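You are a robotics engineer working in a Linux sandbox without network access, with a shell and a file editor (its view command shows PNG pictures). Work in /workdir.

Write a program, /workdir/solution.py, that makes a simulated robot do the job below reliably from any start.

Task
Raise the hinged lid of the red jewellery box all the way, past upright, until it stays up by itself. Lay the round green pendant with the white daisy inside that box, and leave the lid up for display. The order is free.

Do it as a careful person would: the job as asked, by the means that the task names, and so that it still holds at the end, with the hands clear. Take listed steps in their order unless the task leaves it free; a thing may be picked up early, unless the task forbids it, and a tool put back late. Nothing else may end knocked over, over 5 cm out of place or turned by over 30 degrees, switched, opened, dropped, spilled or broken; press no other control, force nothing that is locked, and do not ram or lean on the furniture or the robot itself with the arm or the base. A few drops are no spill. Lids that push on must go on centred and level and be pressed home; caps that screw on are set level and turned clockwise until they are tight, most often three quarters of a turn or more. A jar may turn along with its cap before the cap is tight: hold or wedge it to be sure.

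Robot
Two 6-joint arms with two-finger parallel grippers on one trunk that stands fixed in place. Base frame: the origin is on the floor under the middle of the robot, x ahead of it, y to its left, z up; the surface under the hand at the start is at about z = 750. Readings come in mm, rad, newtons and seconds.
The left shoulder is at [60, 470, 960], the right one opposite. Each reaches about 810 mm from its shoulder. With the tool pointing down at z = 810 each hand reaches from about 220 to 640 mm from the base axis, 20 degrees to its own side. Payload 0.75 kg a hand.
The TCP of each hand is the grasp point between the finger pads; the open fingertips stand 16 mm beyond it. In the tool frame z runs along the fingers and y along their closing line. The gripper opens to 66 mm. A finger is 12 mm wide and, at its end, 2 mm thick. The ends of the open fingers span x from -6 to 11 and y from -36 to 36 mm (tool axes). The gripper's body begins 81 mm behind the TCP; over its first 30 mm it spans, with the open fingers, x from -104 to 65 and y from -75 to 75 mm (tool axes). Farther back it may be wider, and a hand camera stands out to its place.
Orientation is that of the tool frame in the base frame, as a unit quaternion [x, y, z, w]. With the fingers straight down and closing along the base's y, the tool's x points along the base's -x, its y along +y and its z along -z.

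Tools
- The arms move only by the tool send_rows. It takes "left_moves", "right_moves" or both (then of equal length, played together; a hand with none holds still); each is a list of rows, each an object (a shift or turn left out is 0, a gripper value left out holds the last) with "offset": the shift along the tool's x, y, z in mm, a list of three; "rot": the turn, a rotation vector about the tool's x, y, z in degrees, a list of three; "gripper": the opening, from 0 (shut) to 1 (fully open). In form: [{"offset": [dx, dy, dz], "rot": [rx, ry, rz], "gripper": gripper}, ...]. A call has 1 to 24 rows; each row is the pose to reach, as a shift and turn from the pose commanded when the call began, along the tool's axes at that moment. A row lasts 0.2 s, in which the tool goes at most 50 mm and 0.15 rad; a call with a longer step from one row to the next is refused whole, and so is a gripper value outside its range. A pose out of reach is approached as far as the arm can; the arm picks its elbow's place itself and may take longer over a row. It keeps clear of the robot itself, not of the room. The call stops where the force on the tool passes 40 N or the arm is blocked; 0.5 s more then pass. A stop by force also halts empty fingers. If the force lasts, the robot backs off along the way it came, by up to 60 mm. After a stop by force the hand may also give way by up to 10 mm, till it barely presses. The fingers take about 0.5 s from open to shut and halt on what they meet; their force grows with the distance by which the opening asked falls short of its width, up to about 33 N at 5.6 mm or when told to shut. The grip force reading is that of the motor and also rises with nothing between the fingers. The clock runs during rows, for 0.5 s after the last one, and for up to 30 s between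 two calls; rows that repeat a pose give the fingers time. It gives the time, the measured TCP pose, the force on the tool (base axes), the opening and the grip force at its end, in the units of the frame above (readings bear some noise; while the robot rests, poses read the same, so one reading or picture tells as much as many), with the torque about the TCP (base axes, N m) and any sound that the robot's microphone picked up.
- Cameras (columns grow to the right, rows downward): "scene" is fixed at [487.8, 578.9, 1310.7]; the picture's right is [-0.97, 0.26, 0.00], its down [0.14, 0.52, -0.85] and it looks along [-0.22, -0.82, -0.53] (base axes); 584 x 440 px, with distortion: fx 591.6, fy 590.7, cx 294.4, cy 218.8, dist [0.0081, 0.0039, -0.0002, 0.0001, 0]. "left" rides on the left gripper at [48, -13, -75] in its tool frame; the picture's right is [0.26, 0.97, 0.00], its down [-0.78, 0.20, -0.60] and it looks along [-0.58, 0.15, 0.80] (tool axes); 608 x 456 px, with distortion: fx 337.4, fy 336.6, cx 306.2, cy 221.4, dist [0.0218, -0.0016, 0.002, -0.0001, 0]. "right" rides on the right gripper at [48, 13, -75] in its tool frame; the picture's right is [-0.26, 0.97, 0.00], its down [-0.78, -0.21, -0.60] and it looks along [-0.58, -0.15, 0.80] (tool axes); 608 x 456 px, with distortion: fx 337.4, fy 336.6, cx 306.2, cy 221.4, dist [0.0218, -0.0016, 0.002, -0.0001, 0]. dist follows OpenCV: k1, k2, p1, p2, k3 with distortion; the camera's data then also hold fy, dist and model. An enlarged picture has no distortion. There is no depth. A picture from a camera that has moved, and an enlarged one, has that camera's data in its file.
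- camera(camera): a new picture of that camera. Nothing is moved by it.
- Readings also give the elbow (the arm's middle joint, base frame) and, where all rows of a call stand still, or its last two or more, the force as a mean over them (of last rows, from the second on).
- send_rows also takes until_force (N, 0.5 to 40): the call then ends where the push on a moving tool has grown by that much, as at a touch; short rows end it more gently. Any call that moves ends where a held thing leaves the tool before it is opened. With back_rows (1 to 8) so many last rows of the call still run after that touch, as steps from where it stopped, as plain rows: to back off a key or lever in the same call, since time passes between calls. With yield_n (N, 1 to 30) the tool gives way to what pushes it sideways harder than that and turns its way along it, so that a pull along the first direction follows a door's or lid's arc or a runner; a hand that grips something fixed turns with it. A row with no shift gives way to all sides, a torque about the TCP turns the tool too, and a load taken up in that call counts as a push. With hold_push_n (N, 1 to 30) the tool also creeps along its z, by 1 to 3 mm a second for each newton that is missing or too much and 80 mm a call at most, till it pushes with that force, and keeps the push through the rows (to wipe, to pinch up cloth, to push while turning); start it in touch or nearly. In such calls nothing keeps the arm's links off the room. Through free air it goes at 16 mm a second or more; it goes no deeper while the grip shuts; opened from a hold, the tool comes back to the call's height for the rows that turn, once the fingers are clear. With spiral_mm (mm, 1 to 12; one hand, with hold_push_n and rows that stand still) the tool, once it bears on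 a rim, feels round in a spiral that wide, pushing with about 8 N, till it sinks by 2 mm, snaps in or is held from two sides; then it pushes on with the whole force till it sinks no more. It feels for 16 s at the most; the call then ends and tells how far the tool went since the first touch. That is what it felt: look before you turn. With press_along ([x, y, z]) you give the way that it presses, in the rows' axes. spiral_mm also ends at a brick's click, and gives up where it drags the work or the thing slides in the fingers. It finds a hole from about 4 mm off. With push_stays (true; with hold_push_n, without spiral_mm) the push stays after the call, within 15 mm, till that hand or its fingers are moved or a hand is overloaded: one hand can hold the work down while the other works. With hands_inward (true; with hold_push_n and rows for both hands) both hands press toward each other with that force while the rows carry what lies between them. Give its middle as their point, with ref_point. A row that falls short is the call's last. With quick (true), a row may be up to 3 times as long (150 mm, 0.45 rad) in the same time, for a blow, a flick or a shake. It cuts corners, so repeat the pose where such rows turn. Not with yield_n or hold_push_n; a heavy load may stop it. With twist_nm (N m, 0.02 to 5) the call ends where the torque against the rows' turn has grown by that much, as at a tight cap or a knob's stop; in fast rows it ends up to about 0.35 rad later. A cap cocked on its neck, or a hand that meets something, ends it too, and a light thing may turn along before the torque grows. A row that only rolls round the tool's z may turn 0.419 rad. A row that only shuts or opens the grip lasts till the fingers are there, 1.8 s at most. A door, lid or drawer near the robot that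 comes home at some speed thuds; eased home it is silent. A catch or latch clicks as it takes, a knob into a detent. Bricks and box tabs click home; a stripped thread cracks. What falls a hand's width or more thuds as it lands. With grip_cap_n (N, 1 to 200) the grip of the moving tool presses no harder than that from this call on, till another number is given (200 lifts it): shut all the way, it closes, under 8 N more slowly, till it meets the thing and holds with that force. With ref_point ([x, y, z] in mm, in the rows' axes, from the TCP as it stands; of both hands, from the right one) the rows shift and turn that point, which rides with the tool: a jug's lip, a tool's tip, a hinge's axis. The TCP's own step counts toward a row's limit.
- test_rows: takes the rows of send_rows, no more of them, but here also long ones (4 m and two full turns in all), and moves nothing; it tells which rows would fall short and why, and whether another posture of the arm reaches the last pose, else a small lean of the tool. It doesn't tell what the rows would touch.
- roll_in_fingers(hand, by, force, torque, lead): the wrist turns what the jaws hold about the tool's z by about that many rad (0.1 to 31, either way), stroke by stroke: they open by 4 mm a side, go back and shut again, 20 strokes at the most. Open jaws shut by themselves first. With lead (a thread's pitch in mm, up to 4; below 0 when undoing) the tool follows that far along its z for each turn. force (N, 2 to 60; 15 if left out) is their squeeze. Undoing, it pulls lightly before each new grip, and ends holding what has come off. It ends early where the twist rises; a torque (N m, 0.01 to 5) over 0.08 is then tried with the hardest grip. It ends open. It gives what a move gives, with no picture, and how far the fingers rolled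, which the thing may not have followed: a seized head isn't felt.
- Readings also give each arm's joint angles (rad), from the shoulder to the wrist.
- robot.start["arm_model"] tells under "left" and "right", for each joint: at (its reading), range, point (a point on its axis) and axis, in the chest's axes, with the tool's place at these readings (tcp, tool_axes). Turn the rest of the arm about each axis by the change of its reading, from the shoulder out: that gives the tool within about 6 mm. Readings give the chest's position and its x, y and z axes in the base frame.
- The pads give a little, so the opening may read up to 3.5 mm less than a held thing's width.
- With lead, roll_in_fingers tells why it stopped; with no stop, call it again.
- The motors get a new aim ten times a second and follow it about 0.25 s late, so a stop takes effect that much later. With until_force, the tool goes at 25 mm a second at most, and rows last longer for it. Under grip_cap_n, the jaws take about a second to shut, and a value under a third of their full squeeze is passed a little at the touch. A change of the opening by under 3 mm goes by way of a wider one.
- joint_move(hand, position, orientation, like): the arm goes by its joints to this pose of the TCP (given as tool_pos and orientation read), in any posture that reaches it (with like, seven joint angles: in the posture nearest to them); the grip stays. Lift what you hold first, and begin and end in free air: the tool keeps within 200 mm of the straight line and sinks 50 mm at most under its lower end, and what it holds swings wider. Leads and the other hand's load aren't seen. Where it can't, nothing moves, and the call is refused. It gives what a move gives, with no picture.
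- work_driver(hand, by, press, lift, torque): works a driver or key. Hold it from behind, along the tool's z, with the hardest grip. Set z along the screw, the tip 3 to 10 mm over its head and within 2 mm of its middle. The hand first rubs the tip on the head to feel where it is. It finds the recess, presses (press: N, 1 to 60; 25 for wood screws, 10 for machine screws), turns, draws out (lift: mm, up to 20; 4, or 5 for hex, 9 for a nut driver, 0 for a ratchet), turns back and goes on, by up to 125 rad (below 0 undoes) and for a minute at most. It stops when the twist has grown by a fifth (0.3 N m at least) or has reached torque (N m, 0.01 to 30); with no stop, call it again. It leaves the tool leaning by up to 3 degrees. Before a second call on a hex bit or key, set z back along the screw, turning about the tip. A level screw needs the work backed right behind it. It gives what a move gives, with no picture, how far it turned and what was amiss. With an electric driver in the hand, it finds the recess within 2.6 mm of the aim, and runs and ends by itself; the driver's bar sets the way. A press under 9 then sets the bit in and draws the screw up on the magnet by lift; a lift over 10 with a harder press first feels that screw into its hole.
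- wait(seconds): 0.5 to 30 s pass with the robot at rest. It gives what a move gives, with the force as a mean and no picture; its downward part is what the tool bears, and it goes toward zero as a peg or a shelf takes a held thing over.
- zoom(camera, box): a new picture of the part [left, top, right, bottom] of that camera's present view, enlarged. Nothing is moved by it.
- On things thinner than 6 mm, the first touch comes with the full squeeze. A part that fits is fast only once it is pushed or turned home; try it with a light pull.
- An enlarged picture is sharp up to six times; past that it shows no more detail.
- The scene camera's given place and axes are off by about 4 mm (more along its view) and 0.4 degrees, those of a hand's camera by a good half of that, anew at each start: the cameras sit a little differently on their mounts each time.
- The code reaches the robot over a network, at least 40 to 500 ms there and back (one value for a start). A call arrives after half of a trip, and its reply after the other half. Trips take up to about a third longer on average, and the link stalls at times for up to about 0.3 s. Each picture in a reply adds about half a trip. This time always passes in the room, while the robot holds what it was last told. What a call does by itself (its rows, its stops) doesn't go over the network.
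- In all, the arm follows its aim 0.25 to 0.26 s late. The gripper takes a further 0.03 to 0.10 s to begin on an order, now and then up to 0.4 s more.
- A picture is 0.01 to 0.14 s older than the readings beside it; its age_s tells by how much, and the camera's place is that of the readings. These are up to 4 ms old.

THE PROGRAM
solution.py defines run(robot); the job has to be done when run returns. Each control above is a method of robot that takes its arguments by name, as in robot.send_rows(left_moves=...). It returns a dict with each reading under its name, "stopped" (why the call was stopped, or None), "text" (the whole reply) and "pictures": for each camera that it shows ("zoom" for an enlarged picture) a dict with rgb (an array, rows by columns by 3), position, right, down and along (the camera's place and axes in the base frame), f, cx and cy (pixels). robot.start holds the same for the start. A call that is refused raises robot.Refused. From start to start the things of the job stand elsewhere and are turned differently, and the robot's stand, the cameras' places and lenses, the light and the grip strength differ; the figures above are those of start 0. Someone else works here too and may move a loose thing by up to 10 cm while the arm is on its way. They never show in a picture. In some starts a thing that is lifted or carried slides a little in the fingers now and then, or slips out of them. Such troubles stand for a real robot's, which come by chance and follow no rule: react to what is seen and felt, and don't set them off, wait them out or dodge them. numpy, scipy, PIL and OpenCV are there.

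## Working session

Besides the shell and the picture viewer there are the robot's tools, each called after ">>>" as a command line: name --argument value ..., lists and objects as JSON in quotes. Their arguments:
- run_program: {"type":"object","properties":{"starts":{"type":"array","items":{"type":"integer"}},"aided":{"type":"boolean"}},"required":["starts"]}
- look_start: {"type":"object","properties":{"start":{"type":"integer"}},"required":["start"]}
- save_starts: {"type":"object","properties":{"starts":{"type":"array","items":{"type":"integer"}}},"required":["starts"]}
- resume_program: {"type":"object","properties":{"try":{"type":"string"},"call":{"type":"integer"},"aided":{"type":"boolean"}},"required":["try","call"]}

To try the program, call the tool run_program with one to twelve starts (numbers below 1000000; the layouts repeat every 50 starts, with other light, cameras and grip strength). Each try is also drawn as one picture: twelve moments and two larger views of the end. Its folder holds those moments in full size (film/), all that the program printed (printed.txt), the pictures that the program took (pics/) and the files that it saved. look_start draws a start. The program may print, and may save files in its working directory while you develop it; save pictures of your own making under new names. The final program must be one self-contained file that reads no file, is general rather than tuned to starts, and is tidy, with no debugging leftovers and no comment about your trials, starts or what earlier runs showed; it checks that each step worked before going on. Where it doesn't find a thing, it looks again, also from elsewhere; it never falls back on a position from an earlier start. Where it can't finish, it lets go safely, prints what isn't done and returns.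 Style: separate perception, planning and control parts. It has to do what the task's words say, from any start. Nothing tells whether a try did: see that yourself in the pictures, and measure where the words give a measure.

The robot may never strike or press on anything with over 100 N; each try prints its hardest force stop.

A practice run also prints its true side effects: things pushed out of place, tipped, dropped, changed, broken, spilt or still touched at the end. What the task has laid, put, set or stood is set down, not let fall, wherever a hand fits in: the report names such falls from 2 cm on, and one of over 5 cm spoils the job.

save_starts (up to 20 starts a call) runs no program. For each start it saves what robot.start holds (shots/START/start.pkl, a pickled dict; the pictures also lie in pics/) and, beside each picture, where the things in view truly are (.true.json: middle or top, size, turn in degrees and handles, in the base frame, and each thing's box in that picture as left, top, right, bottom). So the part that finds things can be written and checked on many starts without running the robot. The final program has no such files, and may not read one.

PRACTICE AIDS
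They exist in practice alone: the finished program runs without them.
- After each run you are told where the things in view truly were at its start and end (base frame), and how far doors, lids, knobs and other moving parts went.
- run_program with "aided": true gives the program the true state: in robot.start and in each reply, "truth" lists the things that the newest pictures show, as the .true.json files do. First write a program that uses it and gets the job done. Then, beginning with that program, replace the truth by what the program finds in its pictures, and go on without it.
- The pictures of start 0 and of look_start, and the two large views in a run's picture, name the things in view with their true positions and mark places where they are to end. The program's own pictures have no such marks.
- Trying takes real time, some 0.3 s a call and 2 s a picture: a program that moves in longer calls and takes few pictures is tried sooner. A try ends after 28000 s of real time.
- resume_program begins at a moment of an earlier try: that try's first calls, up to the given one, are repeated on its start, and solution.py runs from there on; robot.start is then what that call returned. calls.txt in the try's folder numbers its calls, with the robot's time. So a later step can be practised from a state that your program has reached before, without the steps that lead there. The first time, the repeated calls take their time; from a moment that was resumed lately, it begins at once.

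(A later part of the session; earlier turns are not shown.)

>>> run_program --starts '[40,41,42,43,44,45,46,47,48,49]' --aided false

```text
start 40: the program ran to its end; ended at 184 s after 98 calls; force stops 0; side effects: none; picture: runs/034_start40/film.png
truly, at the start (base frame, mm): red jewellery box lid middle [439.0, 70.0, 788.0], turned to -0.0 degrees (shut 0.0, open 105.0); daisy pendant middle [389.0, -61.0, 751.0], turned -111.0 degrees; red jewellery box inside top [440.0, 70.0, 755.0], turned -90.0 degrees; half-painted pendant middle [500.0, -51.0, 751.0], turned -90.0 degrees; red jewellery box middle [440.0, 70.0, 767.0], turned -90.0 degrees; fine paint brush middle [536.0, -170.0, 753.0], turned 117.0 degrees; green paint jar middle [568.0, -120.0, 768.0], turned -98.0 degrees; green paint jar lid middle [552.0, -147.0, 755.0], turned -90.0 degrees; blue paint jar lid middle [575.0, -325.0, 785.0], turned -80.0 degrees; blue paint jar middle [575.0, -325.0, 768.0], turned -80.0 degrees; flat paint brush middle [455.0, 285.0, 754.0], turned -98.0 degrees; wooden liner brush middle [465.0, -395.0, 753.0], turned 103.0 degrees; resin brush middle [488.0, 285.0, 753.0], turned -94.0 degrees; red and white earring middle [647.0, -224.0, 751.0], turned 122.0 degrees
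truly, at the end (base frame, mm): red jewellery box lid middle [511.0, 70.0, 833.0], turned to 105.0 degrees (shut 0.0, open 105.0); daisy pendant middle [454.0, 62.0, 756.0], turned -91.0 degrees; red jewellery box inside top [443.0, 70.0, 755.0], turned -90.0 degrees; wooden liner brush middle [465.0, -395.0, 753.0], turned 103.0 degrees; flat paint brush middle [455.0, 285.0, 754.0], turned -98.0 degrees; resin brush middle [488.0, 285.0, 753.0], turned -94.0 degrees; sponge middle [480.0, -550.0, 766.0]; cotton bud middle [535.0, -410.0, 752.0], turned 70.0 degrees; cotton bud middle [558.0, -435.0, 752.0], turned 81.0 degrees; blue paint jar lid middle [575.0, -325.0, 785.0], turned -80.0 degrees; blue paint jar middle [575.0, -325.0, 768.0], turned -80.0 degrees; necklace middle [572.0, -512.0, 752.0], turned -90.0 degrees; mixing dish middle [590.0, 250.0, 763.0], turned -60.0 degrees; fine paint brush middle [536.0, -170.0, 753.0], turned 117.0 degrees; water glass middle [650.0, -415.0, 787.0], turned -90.0 degrees; red jewellery box middle [443.0, 70.0, 767.0], turned -90.0 degrees
truly, parts that move: red jewellery box lid turns from 0 (shut) to 105 (open) degrees: -0 at the start, -0 to 105 on the way, 105 at the end; banding wheel turns from 0 (shut) to 360 (open) degrees: -0 at the start, -0 to -0 on the way, -0 at the end
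Done: the lid is up and the pendant lies in the box, face up.

start 41: the program ran to its end; ended at 102 s after 52 calls; force stops 0; side effects: none; picture: runs/034_start41/film.png
truly, at the start (base frame, mm): red jewellery box lid middle [489.0, 70.0, 788.0], turned to -0.0 degrees (shut 0.0, open 105.0); daisy pendant middle [283.0, -93.0, 751.0], turned -47.0 degrees; red jewellery box inside top [490.0, 70.0, 755.0], turned -90.0 degrees; flat paint brush middle [505.0, 285.0, 754.0], turned -98.0 degrees; red jewellery box middle [490.0, 70.0, 767.0], turned -90.0 degrees; resin brush middle [538.0, 285.0, 753.0], turned -94.0 degrees; mixing dish middle [640.0, 250.0, 763.0], turned -60.0 degrees; half-painted pendant middle [550.0, -52.0, 751.0], turned -90.0 degrees; yellow pendant middle [580.0, 510.0, 805.0], turned -90.0 degrees; banding wheel middle [580.0, 510.0, 798.0], turned to -0.0 degrees (shut 0.0, open 360.0); fine paint brush middle [586.0, -170.0, 753.0], turned 117.0 degrees; green paint jar lid middle [602.0, -147.0, 755.0], turned -90.0 degrees; green paint jar middle [618.0, -120.0, 768.0], turned -98.0 degrees
truly, at the end (base frame, mm): red jewellery box lid middle [561.0, 73.0, 833.0], turned to 105.0 degrees (shut 0.0, open 105.0); daisy pendant middle [503.0, 62.0, 756.0], turned 11.0 degrees; red jewellery box inside top [492.0, 73.0, 755.0], turned -90.0 degrees; wooden liner brush middle [515.0, -395.0, 753.0], turned 103.0 degrees; flat paint brush middle [505.0, 285.0, 754.0], turned -98.0 degrees; resin brush middle [538.0, 285.0, 753.0], turned -94.0 degrees; sponge middle [530.0, -550.0, 766.0]; cotton bud middle [585.0, -410.0, 752.0], turned 70.0 degrees; cotton bud middle [608.0, -435.0, 752.0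], turned 81.0 degrees; blue paint jar lid middle [625.0, -325.0, 785.0], turned -80.0 degrees; blue paint jar middle [625.0, -325.0, 768.0], turned -80.0 degrees; necklace middle [622.0, -512.0, 752.0], turned -90.0 degrees; mixing dish middle [640.0, 250.0, 763.0], turned -60.0 degrees; fine paint brush middle [586.0, -170.0, 753.0], turned 117.0 degrees; red jewellery box middle [492.0, 73.0, 767.0], turned -90.0 degrees
truly, parts that move: red jewellery box lid turns from 0 (shut) to 105 (open) degrees: -0 at the start, -0 to 105 on the way, 105 at the end; banding wheel turns from 0 (shut) to 360 (open) degrees: -0 at the start, -0 to -0 on the way, -0 at the end
Done: the lid is up and the pendant lies in the box, face up.

start 42: the program ran to its end; ended at 110 s after 61 calls; force stops 0; side effects: none; picture: runs/034_start42/film.png
truly, at the start (base frame, mm): red jewellery box lid middle [439.0, 20.0, 788.0], turned to -0.0 degrees (shut 0.0, open 105.0); daisy pendant middle [302.0, -225.0, 751.0], turned -51.0 degrees; red jewellery box inside top [440.0, 20.0, 755.0], turned -90.0 degrees; red jewellery box middle [440.0, 20.0, 767.0], turned -90.0 degrees; flat paint brush middle [455.0, 235.0, 754.0], turned -98.0 degrees; resin brush middle [488.0, 235.0, 753.0], turned -94.0 degrees; half-painted pendant middle [500.0, -101.0, 751.0], turned -90.0 degrees; mixing dish middle [590.0, 200.0, 763.0], turned -60.0 degrees; fine paint brush middle [536.0, -220.0, 753.0], turned 117.0 degrees; green paint jar middle [568.0, -170.0, 768.0], turned -98.0 degrees; green paint jar lid middle [552.0, -197.0, 755.0], turned -90.0 degrees; blue paint jar lid middle [575.0, -375.0, 785.0], turned -80.0 degrees; banding wheel middle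 [530.0, 460.0, 798.0], turned to -0.0 degrees (shut 0.0, open 360.0)
truly, at the end (base frame, mm): red jewellery box lid middle [510.0, 20.0, 833.0], turned to 105.0 degrees (shut 0.0, open 105.0); daisy pendant middle [452.0, 31.0, 756.0], turned -26.0 degrees; red jewellery box inside top [442.0, 20.0, 755.0], turned -90.0 degrees; wooden liner brush middle [465.0, -445.0, 753.0], turned 103.0 degrees; flat paint brush middle [455.0, 235.0, 754.0], turned -98.0 degrees; cotton bud middle [535.0, -460.0, 752.0], turned 70.0 degrees; blue paint jar lid middle [575.0, -375.0, 785.0], turned -80.0 degrees; resin brush middle [488.0, 235.0, 753.0], turned -94.0 degrees; sponge middle [480.0, -600.0, 766.0]; blue paint jar middle [575.0, -375.0, 768.0], turned -80.0 degrees; cotton bud middle [558.0, -485.0, 752.0], turned 81.0 degrees; fine paint brush middle [536.0, -220.0, 753.0], turned 117.0 degrees; green paint jar lid middle [552.0, -197.0, 755.0], turned -90.0 degrees; water glass middle [650.0, -465.0, 787.0], turned -90.0 degrees; green paint jar middle [568.0, -170.0, 768.0], turned -98.0 degrees; mixing dish middle [590.0, 200.0, 763.0], turned -60.0 degrees
truly, parts that move: red jewellery box lid turns from 0 (shut) to 105 (open) degrees: -0 at the start, -0 to 105 on the way, 105 at the end; banding wheel turns from 0 (shut) to 360 (open) degrees: -0 at the start, -0 to -0 on the way, -0 at the end
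Setback: the pendant has moved
Done: the lid is up and the pendant lies in the box, face up.

start 43: the program ran to its end; ended at 80 s after 42 calls; force stops 0; side effects: none; picture: runs/034_start43/film.png
truly, at the start (base frame, mm): red jewellery box lid middle [389.0, 120.0, 788.0], turned to -0.0 degrees (shut 0.0, open 105.0); daisy pendant middle [256.0, 88.0, 751.0], turned 161.0 degrees; red jewellery box inside top [390.0, 120.0, 755.0], turned -90.0 degrees; half-painted pendant middle [450.0, -1.0, 751.0], turned -90.0 degrees; fine paint brush middle [486.0, -120.0, 753.0], turned 117.0 degrees; green paint jar middle [518.0, -70.0, 768.0], turned -98.0 degrees; green paint jar lid middle [502.0, -97.0, 755.0], turned -90.0 degrees; red jewellery box middle [390.0, 120.0, 767.0], turned -90.0 degrees; flat paint brush middle [405.0, 335.0, 754.0], turned -98.0 degrees; red and white earring middle [597.0, -174.0, 751.0], turned 122.0 degrees; resin brush middle [438.0, 335.0, 753.0], turned -94.0 degrees; wooden liner brush middle [415.0, -345.0, 753.0], turned 103.0 degrees; mixing dish middle [540.0, 300.0, 763.0], turned -60.0 degrees; white paint jar lid middle [672.0, 55.0, 785.0], turned -98.0 degrees; red and green earring middle [638.0, -226.0, 751.0], turned -70.0 degrees; white paint jar middle [672.0, 55.0, 768.0], turned -98.0 degrees
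truly, at the end (base frame, mm): red jewellery box lid middle [460.0, 117.0, 833.0], turned to 105.0 degrees (shut 0.0, open 105.0); daisy pendant middle [405.0, 104.0, 756.0], turned -101.0 degrees; red jewellery box inside top [392.0, 117.0, 755.0], turned -90.0 degrees; flat paint brush middle [405.0, 335.0, 754.0], turned -98.0 degrees; wooden liner brush middle [415.0, -345.0, 753.0], turned 103.0 degrees; sponge middle [430.0, -500.0, 766.0]; resin brush middle [438.0, 335.0, 753.0], turned -94.0 degrees; cotton bud middle [485.0, -360.0, 752.0], turned 70.0 degrees; cotton bud middle [508.0, -385.0, 752.0], turned 81.0 degrees; blue paint jar lid middle [525.0, -275.0, 785.0], turned -80.0 degrees; necklace middle [522.0, -462.0, 752.0], turned -90.0 degrees; blue paint jar middle [525.0, -275.0, 768.0], turned -80.0 degrees; mixing dish middle [540.0, 300.0, 763.0], turned -60.0 degrees; red jewellery box middle [392.0, 117.0, 767.0], turned -90.0 degrees; water glass middle [600.0, -365.0, 787.0], turned -90.0 degrees; fine paint brush middle [486.0, -120.0, 753.0], turned 117.0 degrees
truly, parts that move: red jewellery box lid turns from 0 (shut) to 105 (open) degrees: -0 at the start, -0 to 105 on the way, 105 at the end; hair dryer switch slides from 0 (shut) to 24 (open) mm: -0 at the start, -0 to -0 on the way, -0 at the end
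Done: the lid is up and the pendant lies in the box, face up.

start 44: the program ran to its end; ended at 80 s after 44 calls; force stops 0; side effects: daisy pendant was let fall 3 cm into its place; picture: runs/034_start44/film.png
truly, at the start (base frame, mm): red jewellery box lid middle [389.0, 70.0, 788.0], turned to -0.0 degrees (shut 0.0, open 105.0); daisy pendant middle [262.0, -207.0, 751.0], turned -156.0 degrees; red jewellery box inside top [390.0, 70.0, 755.0], turned -90.0 degrees; half-painted pendant middle [450.0, -51.0, 751.0], turned -90.0 degrees; fine paint brush middle [486.0, -170.0, 753.0], turned 117.0 degrees; green paint jar middle [518.0, -120.0, 768.0], turned -98.0 degrees; red jewellery box middle [390.0, 70.0, 767.0], turned -90.0 degrees; green paint jar lid middle [502.0, -147.0, 755.0], turned -90.0 degrees; flat paint brush middle [405.0, 285.0, 754.0], turned -98.0 degrees; resin brush middle [438.0, 285.0, 753.0], turned -94.0 degrees; blue paint jar lid middle [525.0, -325.0, 785.0], turned -80.0 degrees; blue paint jar middle [525.0, -325.0, 768.0], turned -80.0 degrees; wooden liner brush middle [415.0, -395.0, 753.0], turned 103.0 degrees; mixing dish middle [540.0, 250.0, 763.0], turned -60.0 degrees; red and white earring middle [597.0, -224.0, 751.0], turned 122.0 degrees
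truly, at the end (base frame, mm): red jewellery box lid middle [463.0, 69.0, 833.0], turned to 104.8 degrees (shut 0.0, open 105.0); daisy pendant middle [407.0, 71.0, 756.0], turned 111.0 degrees; red jewellery box inside top [395.0, 69.0, 755.0], turned -90.0 degrees; wooden liner brush middle [415.0, -395.0, 753.0], turned 103.0 degrees; flat paint brush middle [405.0, 285.0, 754.0], turned -98.0 degrees; yellow pendant middle [480.0, 510.0, 805.0], turned -90.0 degrees; banding wheel middle [480.0, 510.0, 798.0], turned to -0.0 degrees (shut 0.0, open 360.0); resin brush middle [438.0, 285.0, 753.0], turned -94.0 degrees; pencil middle [380.0, 570.0, 754.0], turned -86.0 degrees; sponge middle [430.0, -550.0, 766.0]; cotton bud middle [485.0, -410.0, 752.0], turned 70.0 degrees; blue paint jar lid middle [525.0, -325.0, 785.0], turned -80.0 degrees; banding wheel base middle [480.0, 510.0, 768.0], turned -90.0 degrees; cotton bud middle [508.0, -435.0, 752.0], turned 81.0 degrees; blue paint jar middle [525.0, -325.0, 768.0], turned -80.0 degrees; mixing dish middle [540.0, 250.0, 763.0], turned -60.0 degrees
truly, parts that move: red jewellery box lid turns from 0 (shut) to 105 (open) degrees: -0 at the start, -0 to 105 on the way, 104.8 at the end; banding wheel turns from 0 (shut) to 360 (open) degrees: -0 at the start, -0 to -0 on the way, -0 at the end
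Setback: stopped in row 9 (right hand): the held thing left the tool; the commanded pose is now the measured one
Done: the lid is up and the pendant lies in the box, face up.

start 45: the program ran to its end; ended at 107 s after 65 calls; force stops 0; side effects: none; picture: runs/034_start45/film.png
truly, at the start (base frame, mm): red jewellery box lid middle [439.0, 70.0, 788.0], turned to -0.0 degrees (shut 0.0, open 105.0); daisy pendant middle [298.0, -48.0, 751.0], turned 120.0 degrees; red jewellery box inside top [440.0, 70.0, 755.0], turned -90.0 degrees; red jewellery box middle [440.0, 70.0, 767.0], turned -90.0 degrees; flat paint brush middle [455.0, 285.0, 754.0], turned -98.0 degrees; half-painted pendant middle [500.0, -51.0, 751.0], turned -90.0 degrees; resin brush middle [488.0, 285.0, 753.0], turned -94.0 degrees; fine paint brush middle [536.0, -170.0, 753.0], turned 117.0 degrees; green paint jar middle [568.0, -120.0, 768.0], turned -98.0 degrees; green paint jar lid middle [552.0, -147.0, 755.0], turned -90.0 degrees; mixing dish middle [590.0, 250.0, 763.0], turned -60.0 degrees
truly, at the end (base frame, mm): red jewellery box lid middle [514.0, 69.0, 833.0], turned to 105.0 degrees (shut 0.0, open 105.0); daisy pendant middle [457.0, 69.0, 756.0], turned 84.0 degrees; red jewellery box inside top [446.0, 69.0, 755.0], turned -90.0 degrees; wooden liner brush middle [465.0, -395.0, 753.0], turned 103.0 degrees; flat paint brush middle [455.0, 285.0, 754.0], turned -98.0 degrees; resin brush middle [488.0, 285.0, 753.0], turned -94.0 degrees; sponge middle [480.0, -550.0, 766.0]; cotton bud middle [535.0, -410.0, 752.0], turned 70.0 degrees; blue paint jar lid middle [575.0, -325.0, 785.0], turned -80.0 degrees; cotton bud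 middle [558.0, -435.0, 752.0], turned 81.0 degrees; blue paint jar middle [575.0, -325.0, 768.0], turned -80.0 degrees; necklace middle [572.0, -512.0, 752.0], turned -90.0 degrees; fine paint brush middle [536.0, -170.0, 753.0], turned 117.0 degrees; mixing dish middle [590.0, 250.0, 763.0], turned -60.0 degrees; water glass middle [650.0, -415.0, 787.0], turned -90.0 degrees; green paint jar lid middle [552.0, -147.0, 755.0], turned -90.0 degrees
truly, parts that move: red jewellery box lid turns from 0 (shut) to 105 (open) degrees: -0 at the start, -0 to 105 on the way, 105 at the end; banding wheel turns from 0 (shut) to 360 (open) degrees: -0 at the start, -0 to -0 on the way, -0 at the end
Setback: stopped in row 7 (right hand): the held thing left the tool; the commanded pose is now the measured one
Done: the lid is up and the pendant lies in the box, face up.

start 46: the program ran to its end; ended at 153 s after 100 calls; force stops 0; side effects: none; picture: runs/034_start46/film.png
truly, at the start (base frame, mm): red jewellery box lid middle [389.0, 70.0, 788.0], turned to -0.0 degrees (shut 0.0, open 105.0); daisy pendant middle [414.0, -188.0, 751.0], turned -176.0 degrees; red jewellery box inside top [390.0, 70.0, 755.0], turned -90.0 degrees; fine paint brush middle [486.0, -170.0, 753.0], turned 117.0 degrees; green paint jar lid middle [502.0, -147.0, 755.0], turned -90.0 degrees; green paint jar middle [518.0, -120.0, 768.0], turned -98.0 degrees; half-painted pendant middle [450.0, -51.0, 751.0], turned -90.0 degrees; blue paint jar lid middle [525.0, -325.0, 785.0], turned -80.0 degrees; blue paint jar middle [525.0, -325.0, 768.0], turned -80.0 degrees; red and white earring middle [597.0, -224.0, 751.0], turned 122.0 degrees; wooden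 liner brush middle [415.0, -395.0, 753.0], turned 103.0 degrees; red jewellery box middle [390.0, 70.0, 767.0], turned -90.0 degrees; cotton bud middle [485.0, -410.0, 752.0], turned 70.0 degrees; red and green earring middle [638.0, -276.0, 751.0], turned -70.0 degrees; cotton bud middle [508.0, -435.0, 752.0], turned 81.0 degrees; flat paint brush middle [405.0, 285.0, 754.0], turned -98.0 degrees
truly, at the end (base frame, mm): red jewellery box lid middle [463.0, 68.0, 833.0], turned to 104.2 degrees (shut 0.0, open 105.0); daisy pendant middle [410.0, 57.0, 756.0], turned 155.0 degrees; red jewellery box inside top [395.0, 68.0, 755.0], turned -91.0 degrees; wooden liner brush middle [415.0, -395.0, 753.0], turned 103.0 degrees; flat paint brush middle [405.0, 285.0, 754.0], turned -98.0 degrees; resin brush middle [438.0, 285.0, 753.0], turned -94.0 degrees; sponge middle [430.0, -550.0, 766.0]; cotton bud middle [485.0, -410.0, 752.0], turned 70.0 degrees; blue paint jar lid middle [525.0, -325.0, 785.0], turned -80.0 degrees; cotton bud middle [508.0, -435.0, 752.0], turned 81.0 degrees; blue paint jar middle [525.0, -325.0, 768.0], turned -80.0 degrees; necklace middle [522.0, -512.0, 752.0], turned -90.0 degrees; mixing dish middle [540.0, 250.0, 763.0], turned -60.0 degrees; water glass middle [600.0, -415.0, 787.0], turned -90.0 degrees; fine paint brush middle [486.0, -170.0, 753.0], turned 117.0 degrees; green paint jar lid middle [502.0, -147.0, 755.0], turned -90.0 degrees
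truly, parts that move: red jewellery box lid turns from 0 (shut) to 105 (open) degrees: -0 at the start, -0 to 105 on the way, 104.2 at the end; banding wheel turns from 0 (shut) to 360 (open) degrees: -0 at the start, -0 to -0 on the way, -0 at the end
Setback: stopped in row 8 (right hand): the held thing left the tool; the commanded pose is now the measured one
Setback: stopped in row 17 (right hand): the held thing left the tool; the commanded pose is now the measured one
Done: the lid is up and the pendant lies in the box, face up.

start 47: the program ran to its end; ended at 143 s after 88 calls; force stops 0; side effects: none; picture: runs/034_start47/film.png
truly, at the start (base frame, mm): red jewellery box lid middle [489.0, 70.0, 788.0], turned to -0.0 degrees (shut 0.0, open 105.0); daisy pendant middle [284.0, -128.0, 751.0], turned 147.0 degrees; red jewellery box inside top [490.0, 70.0, 755.0], turned -90.0 degrees; half-painted pendant middle [550.0, -52.0, 751.0], turned -90.0 degrees; red jewellery box middle [490.0, 70.0, 767.0], turned -90.0 degrees; flat paint brush middle [505.0, 285.0, 754.0], turned -98.0 degrees; resin brush middle [538.0, 285.0, 753.0], turned -94.0 degrees; fine paint brush middle [586.0, -170.0, 753.0], turned 117.0 degrees; green paint jar lid middle [602.0, -147.0, 755.0], turned -90.0 degrees; green paint jar middle [618.0, -120.0, 768.0], turned -98.0 degrees; mixing dish middle [640.0, 250.0, 763.0], turned -60.0 degrees; blue paint jar lid middle [625.0, -325.0, 785.0], turned -80.0 degrees; blue paint jar middle [625.0, -325.0, 768.0], turned -80.0 degrees; banding wheel middle [580.0, 510.0, 798.0], turned to -0.0 degrees (shut 0.0, open 360.0)
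truly, at the end (base frame, mm): red jewellery box lid middle [560.0, 66.0, 833.0], turned to 105.0 degrees (shut 0.0, open 105.0); daisy pendant middle [505.0, 55.0, 756.0], turned -171.0 degrees; red jewellery box inside top [492.0, 66.0, 755.0], turned -90.0 degrees; wooden liner brush middle [515.0, -395.0, 753.0], turned 103.0 degrees; flat paint brush middle [505.0, 285.0, 754.0], turned -98.0 degrees; pencil middle [480.0, 570.0, 754.0], turned -86.0 degrees; resin brush middle [538.0, 285.0, 753.0], turned -94.0 degrees; sponge middle [530.0, -550.0, 766.0]; cotton bud middle [585.0, -410.0, 752.0], turned 70.0 degrees; cotton bud middle [608.0, -435.0, 752.0], turned 81.0 degrees; blue paint jar lid middle [625.0, -325.0, 785.0], turned -80.0 degrees; blue paint jar middle [625.0, -325.0, 768.0], turned -80.0 degrees; necklace middle [622.0, -512.0, 752.0], turned -90.0 degrees; mixing dish middle [640.0, 250.0, 763.0], turned -60.0 degrees; fine paint brush middle [586.0, -170.0, 753.0], turned 117.0 degrees; red jewellery box middle [492.0, 66.0, 767.0], turned -90.0 degrees
truly, parts that move: red jewellery box lid turns from 0 (shut) to 105 (open) degrees: -0 at the start, -0 to 105 on the way, 105 at the end; banding wheel turns from 0 (shut) to 360 (open) degrees: -0 at the start, -0 to -0 on the way, -0 at the end
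Setback: stopped in row 12 (left hand): the held thing left the tool; the commanded pose is now the measured one
Done: the lid is up and the pendant lies in the box, face up.

start 48: the program ran to its end; ended at 95 s after 52 calls; force stops 0; side effects: none; picture: runs/034_start48/film.png
truly, at the start (base frame, mm): red jewellery box lid middle [389.0, 70.0, 788.0], turned to -0.0 degrees (shut 0.0, open 105.0); daisy pendant middle [320.0, -161.0, 751.0], turned 7.0 degrees; red jewellery box inside top [390.0, 70.0, 755.0], turned -90.0 degrees; half-painted pendant middle [450.0, -51.0, 751.0], turned -90.0 degrees; red jewellery box middle [390.0, 70.0, 767.0], turned -90.0 degrees; green paint jar middle [518.0, -120.0, 768.0], turned -98.0 degrees; fine paint brush middle [486.0, -170.0, 753.0], turned 117.0 degrees; green paint jar lid middle [502.0, -147.0, 755.0], turned -90.0 degrees; flat paint brush middle [405.0, 285.0, 754.0], turned -98.0 degrees; red and white earring middle [597.0, -224.0, 751.0], turned 122.0 degrees; resin brush middle [438.0, 285.0, 753.0], turned -94.0 degrees; white paint jar lid middle [672.0, 5.0, 785.0], turned -98.0 degrees; wooden liner brush middle [415.0, -395.0, 753.0], turned 103.0 degrees; yellow paint jar lid middle [655.0, 78.0, 785.0], turned -68.0 degrees; white paint jar middle [672.0, 5.0, 768.0], turned -98.0 degrees; yellow paint jar middle [655.0, 78.0, 768.0], turned -68.0 degrees
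truly, at the end (base frame, mm): red jewellery box lid middle [463.0, 67.0, 833.0], turned to 105.0 degrees (shut 0.0, open 105.0); daisy pendant middle [404.0, 74.0, 756.0], turned 0.0 degrees; red jewellery box inside top [395.0, 67.0, 755.0], turned -90.0 degrees; wooden liner brush middle [415.0, -395.0, 753.0], turned 103.0 degrees; flat paint brush middle [405.0, 285.0, 754.0], turned -98.0 degrees; yellow pendant middle [480.0, 510.0, 805.0], turned -90.0 degrees; banding wheel middle [480.0, 510.0, 798.0], turned to -0.0 degrees (shut 0.0, open 360.0); resin brush middle [438.0, 285.0, 753.0], turned -94.0 degrees; sponge middle [430.0, -550.0, 766.0]; pencil middle [380.0, 570.0, 754.0], turned -86.0 degrees; cotton bud middle [485.0, -410.0, 752.0], turned 70.0 degrees; banding wheel base middle [480.0, 510.0, 768.0], turned -90.0 degrees; blue paint jar lid middle [525.0, -325.0, 785.0], turned -80.0 degrees; cotton bud middle [508.0, -435.0, 752.0], turned 81.0 degrees; blue paint jar middle [525.0, -325.0, 768.0], turned -80.0 degrees; necklace middle [522.0, -512.0, 752.0], turned -90.0 degrees
truly, parts that move: red jewellery box lid turns from 0 (shut) to 105 (open) degrees: -0 at the start, -0 to 105 on the way, 105 at the end; banding wheel turns from 0 (shut) to 360 (open) degrees: -0 at the start, -0 to -0 on the way, -0 at the end
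Done: the lid is up and the pendant lies in the box, face up.

start 49: the program ran to its end; ended at 110 s after 61 calls; force stops 0; side effects: none; picture: runs/034_start49/film.png
truly, at the start (base frame, mm): red jewellery box lid middle [389.0, 70.0, 788.0], turned to -0.0 degrees (shut 0.0, open 105.0); daisy pendant middle [394.0, -136.0, 751.0], turned 83.0 degrees; red jewellery box inside top [390.0, 70.0, 755.0], turned -90.0 degrees; red jewellery box middle [390.0, 70.0, 767.0], turned -90.0 degrees; half-painted pendant middle [450.0, -51.0, 751.0], turned -90.0 degrees; flat paint brush middle [405.0, 285.0, 754.0], turned -98.0 degrees; resin brush middle [438.0, 285.0, 753.0], turned -94.0 degrees; green paint jar middle [518.0, -120.0, 768.0], turned -98.0 degrees; fine paint brush middle [486.0, -170.0, 753.0], turned 117.0 degrees; green paint jar lid middle [502.0, -147.0, 755.0], turned -90.0 degrees; mixing dish middle [540.0, 250.0, 763.0], turned -60.0 degrees; blue paint jar lid middle [525.0, -325.0, 785.0], turned -80.0 degrees; blue paint jar middle [525.0, -325.0, 768.0], turned -80.0 degrees; red and white earring middle [597.0, -224.0, 751.0], turned 122.0 degrees; yellow paint jar lid middle [655.0, 78.0, 785.0], turned -68.0 degrees; orange paint jar lid middle [664.0, 153.0, 785.0], turned -124.0 degrees
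truly, at the end (base frame, mm): red jewellery box lid middle [461.0, 67.0, 833.0], turned to 105.0 degrees (shut 0.0, open 105.0); daisy pendant middle [403.0, 79.0, 756.0], turned 81.0 degrees; red jewellery box inside top [393.0, 68.0, 755.0], turned -90.0 degrees; wooden liner brush middle [415.0, -395.0, 753.0], turned 103.0 degrees; flat paint brush middle [405.0, 285.0, 754.0], turned -98.0 degrees; yellow pendant middle [480.0, 510.0, 805.0], turned -90.0 degrees; banding wheel middle [480.0, 510.0, 798.0], turned to -0.0 degrees (shut 0.0, open 360.0); resin brush middle [438.0, 285.0, 753.0], turned -94.0 degrees; sponge middle [430.0, -550.0, 766.0]; cotton bud middle [485.0, -410.0, 752.0], turned 70.0 degrees; pencil middle [380.0, 570.0, 754.0], turned -86.0 degrees; blue paint jar lid middle [525.0, -325.0, 785.0], turned -80.0 degrees; cotton bud middle [508.0, -435.0, 752.0], turned 81.0 degrees; banding wheel base middle [480.0, 510.0, 768.0], turned -90.0 degrees; blue paint jar middle [525.0, -325.0, 768.0], turned -80.0 degrees; necklace middle [522.0, -512.0, 752.0], turned -90.0 degrees
truly, parts that move: red jewellery box lid turns from 0 (shut) to 105 (open) degrees: -0 at the start, -0 to 105 on the way, 105 at the end; banding wheel turns from 0 (shut) to 360 (open) degrees: -0 at the start, -0 to -0 on the way, -0 at the end
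Done: the lid is up and the pendant lies in the box, face up.
```

```bash
cd /workdir && python3 - <<'E'
import cv2,numpy as np,glob
ims=[]
for s in range(40,50):
    f=[p for p in sorted(glob.glob(f'runs/034_start{s}/pics/*.png')) if 'scene' not in p][-1]
    im=cv2.resize(cv2.imread(f)[:340,90:543],(280,210),interpolation=cv2.INTER_AREA); cv2.putText(im,str(s),(5,20),0,0.6,(0,255,255),2); ims.append(im)
cv2.imwrite('dev/m.png',np.vstack([np.hstack(ims[:5]),np.hstack(ims[5:])]))
cv2.imwrite('dev/m2.png',cv2.imread('runs/034_start40/film.png')[:600])
E
cmp solution.py final_v2.py && echo same
```

```text
same
```

View /workdir/dev/m.png

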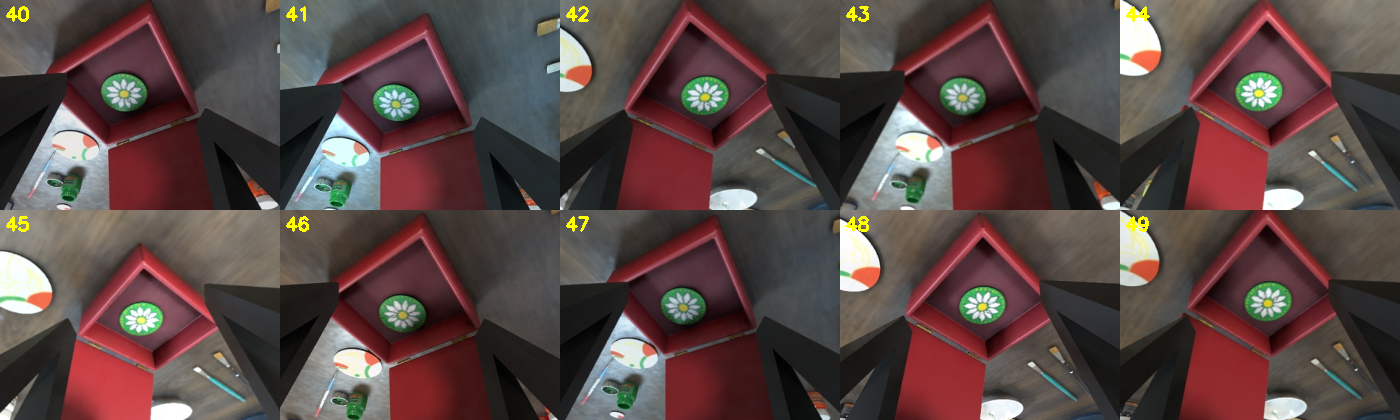

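View /workdir/dev/m2.png

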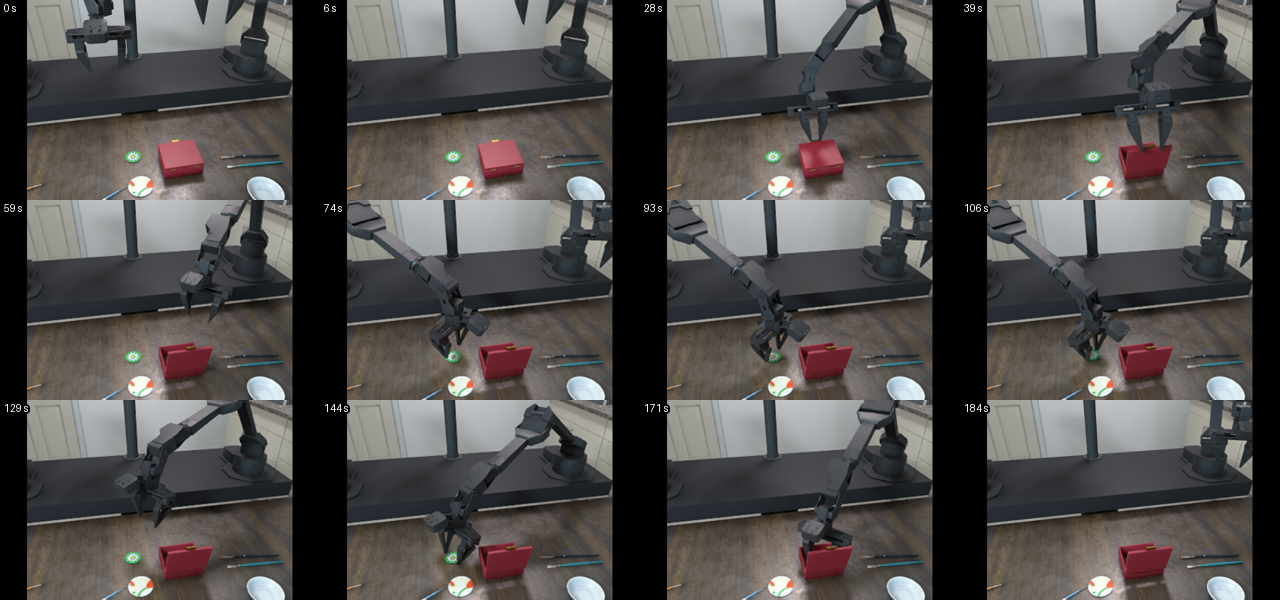

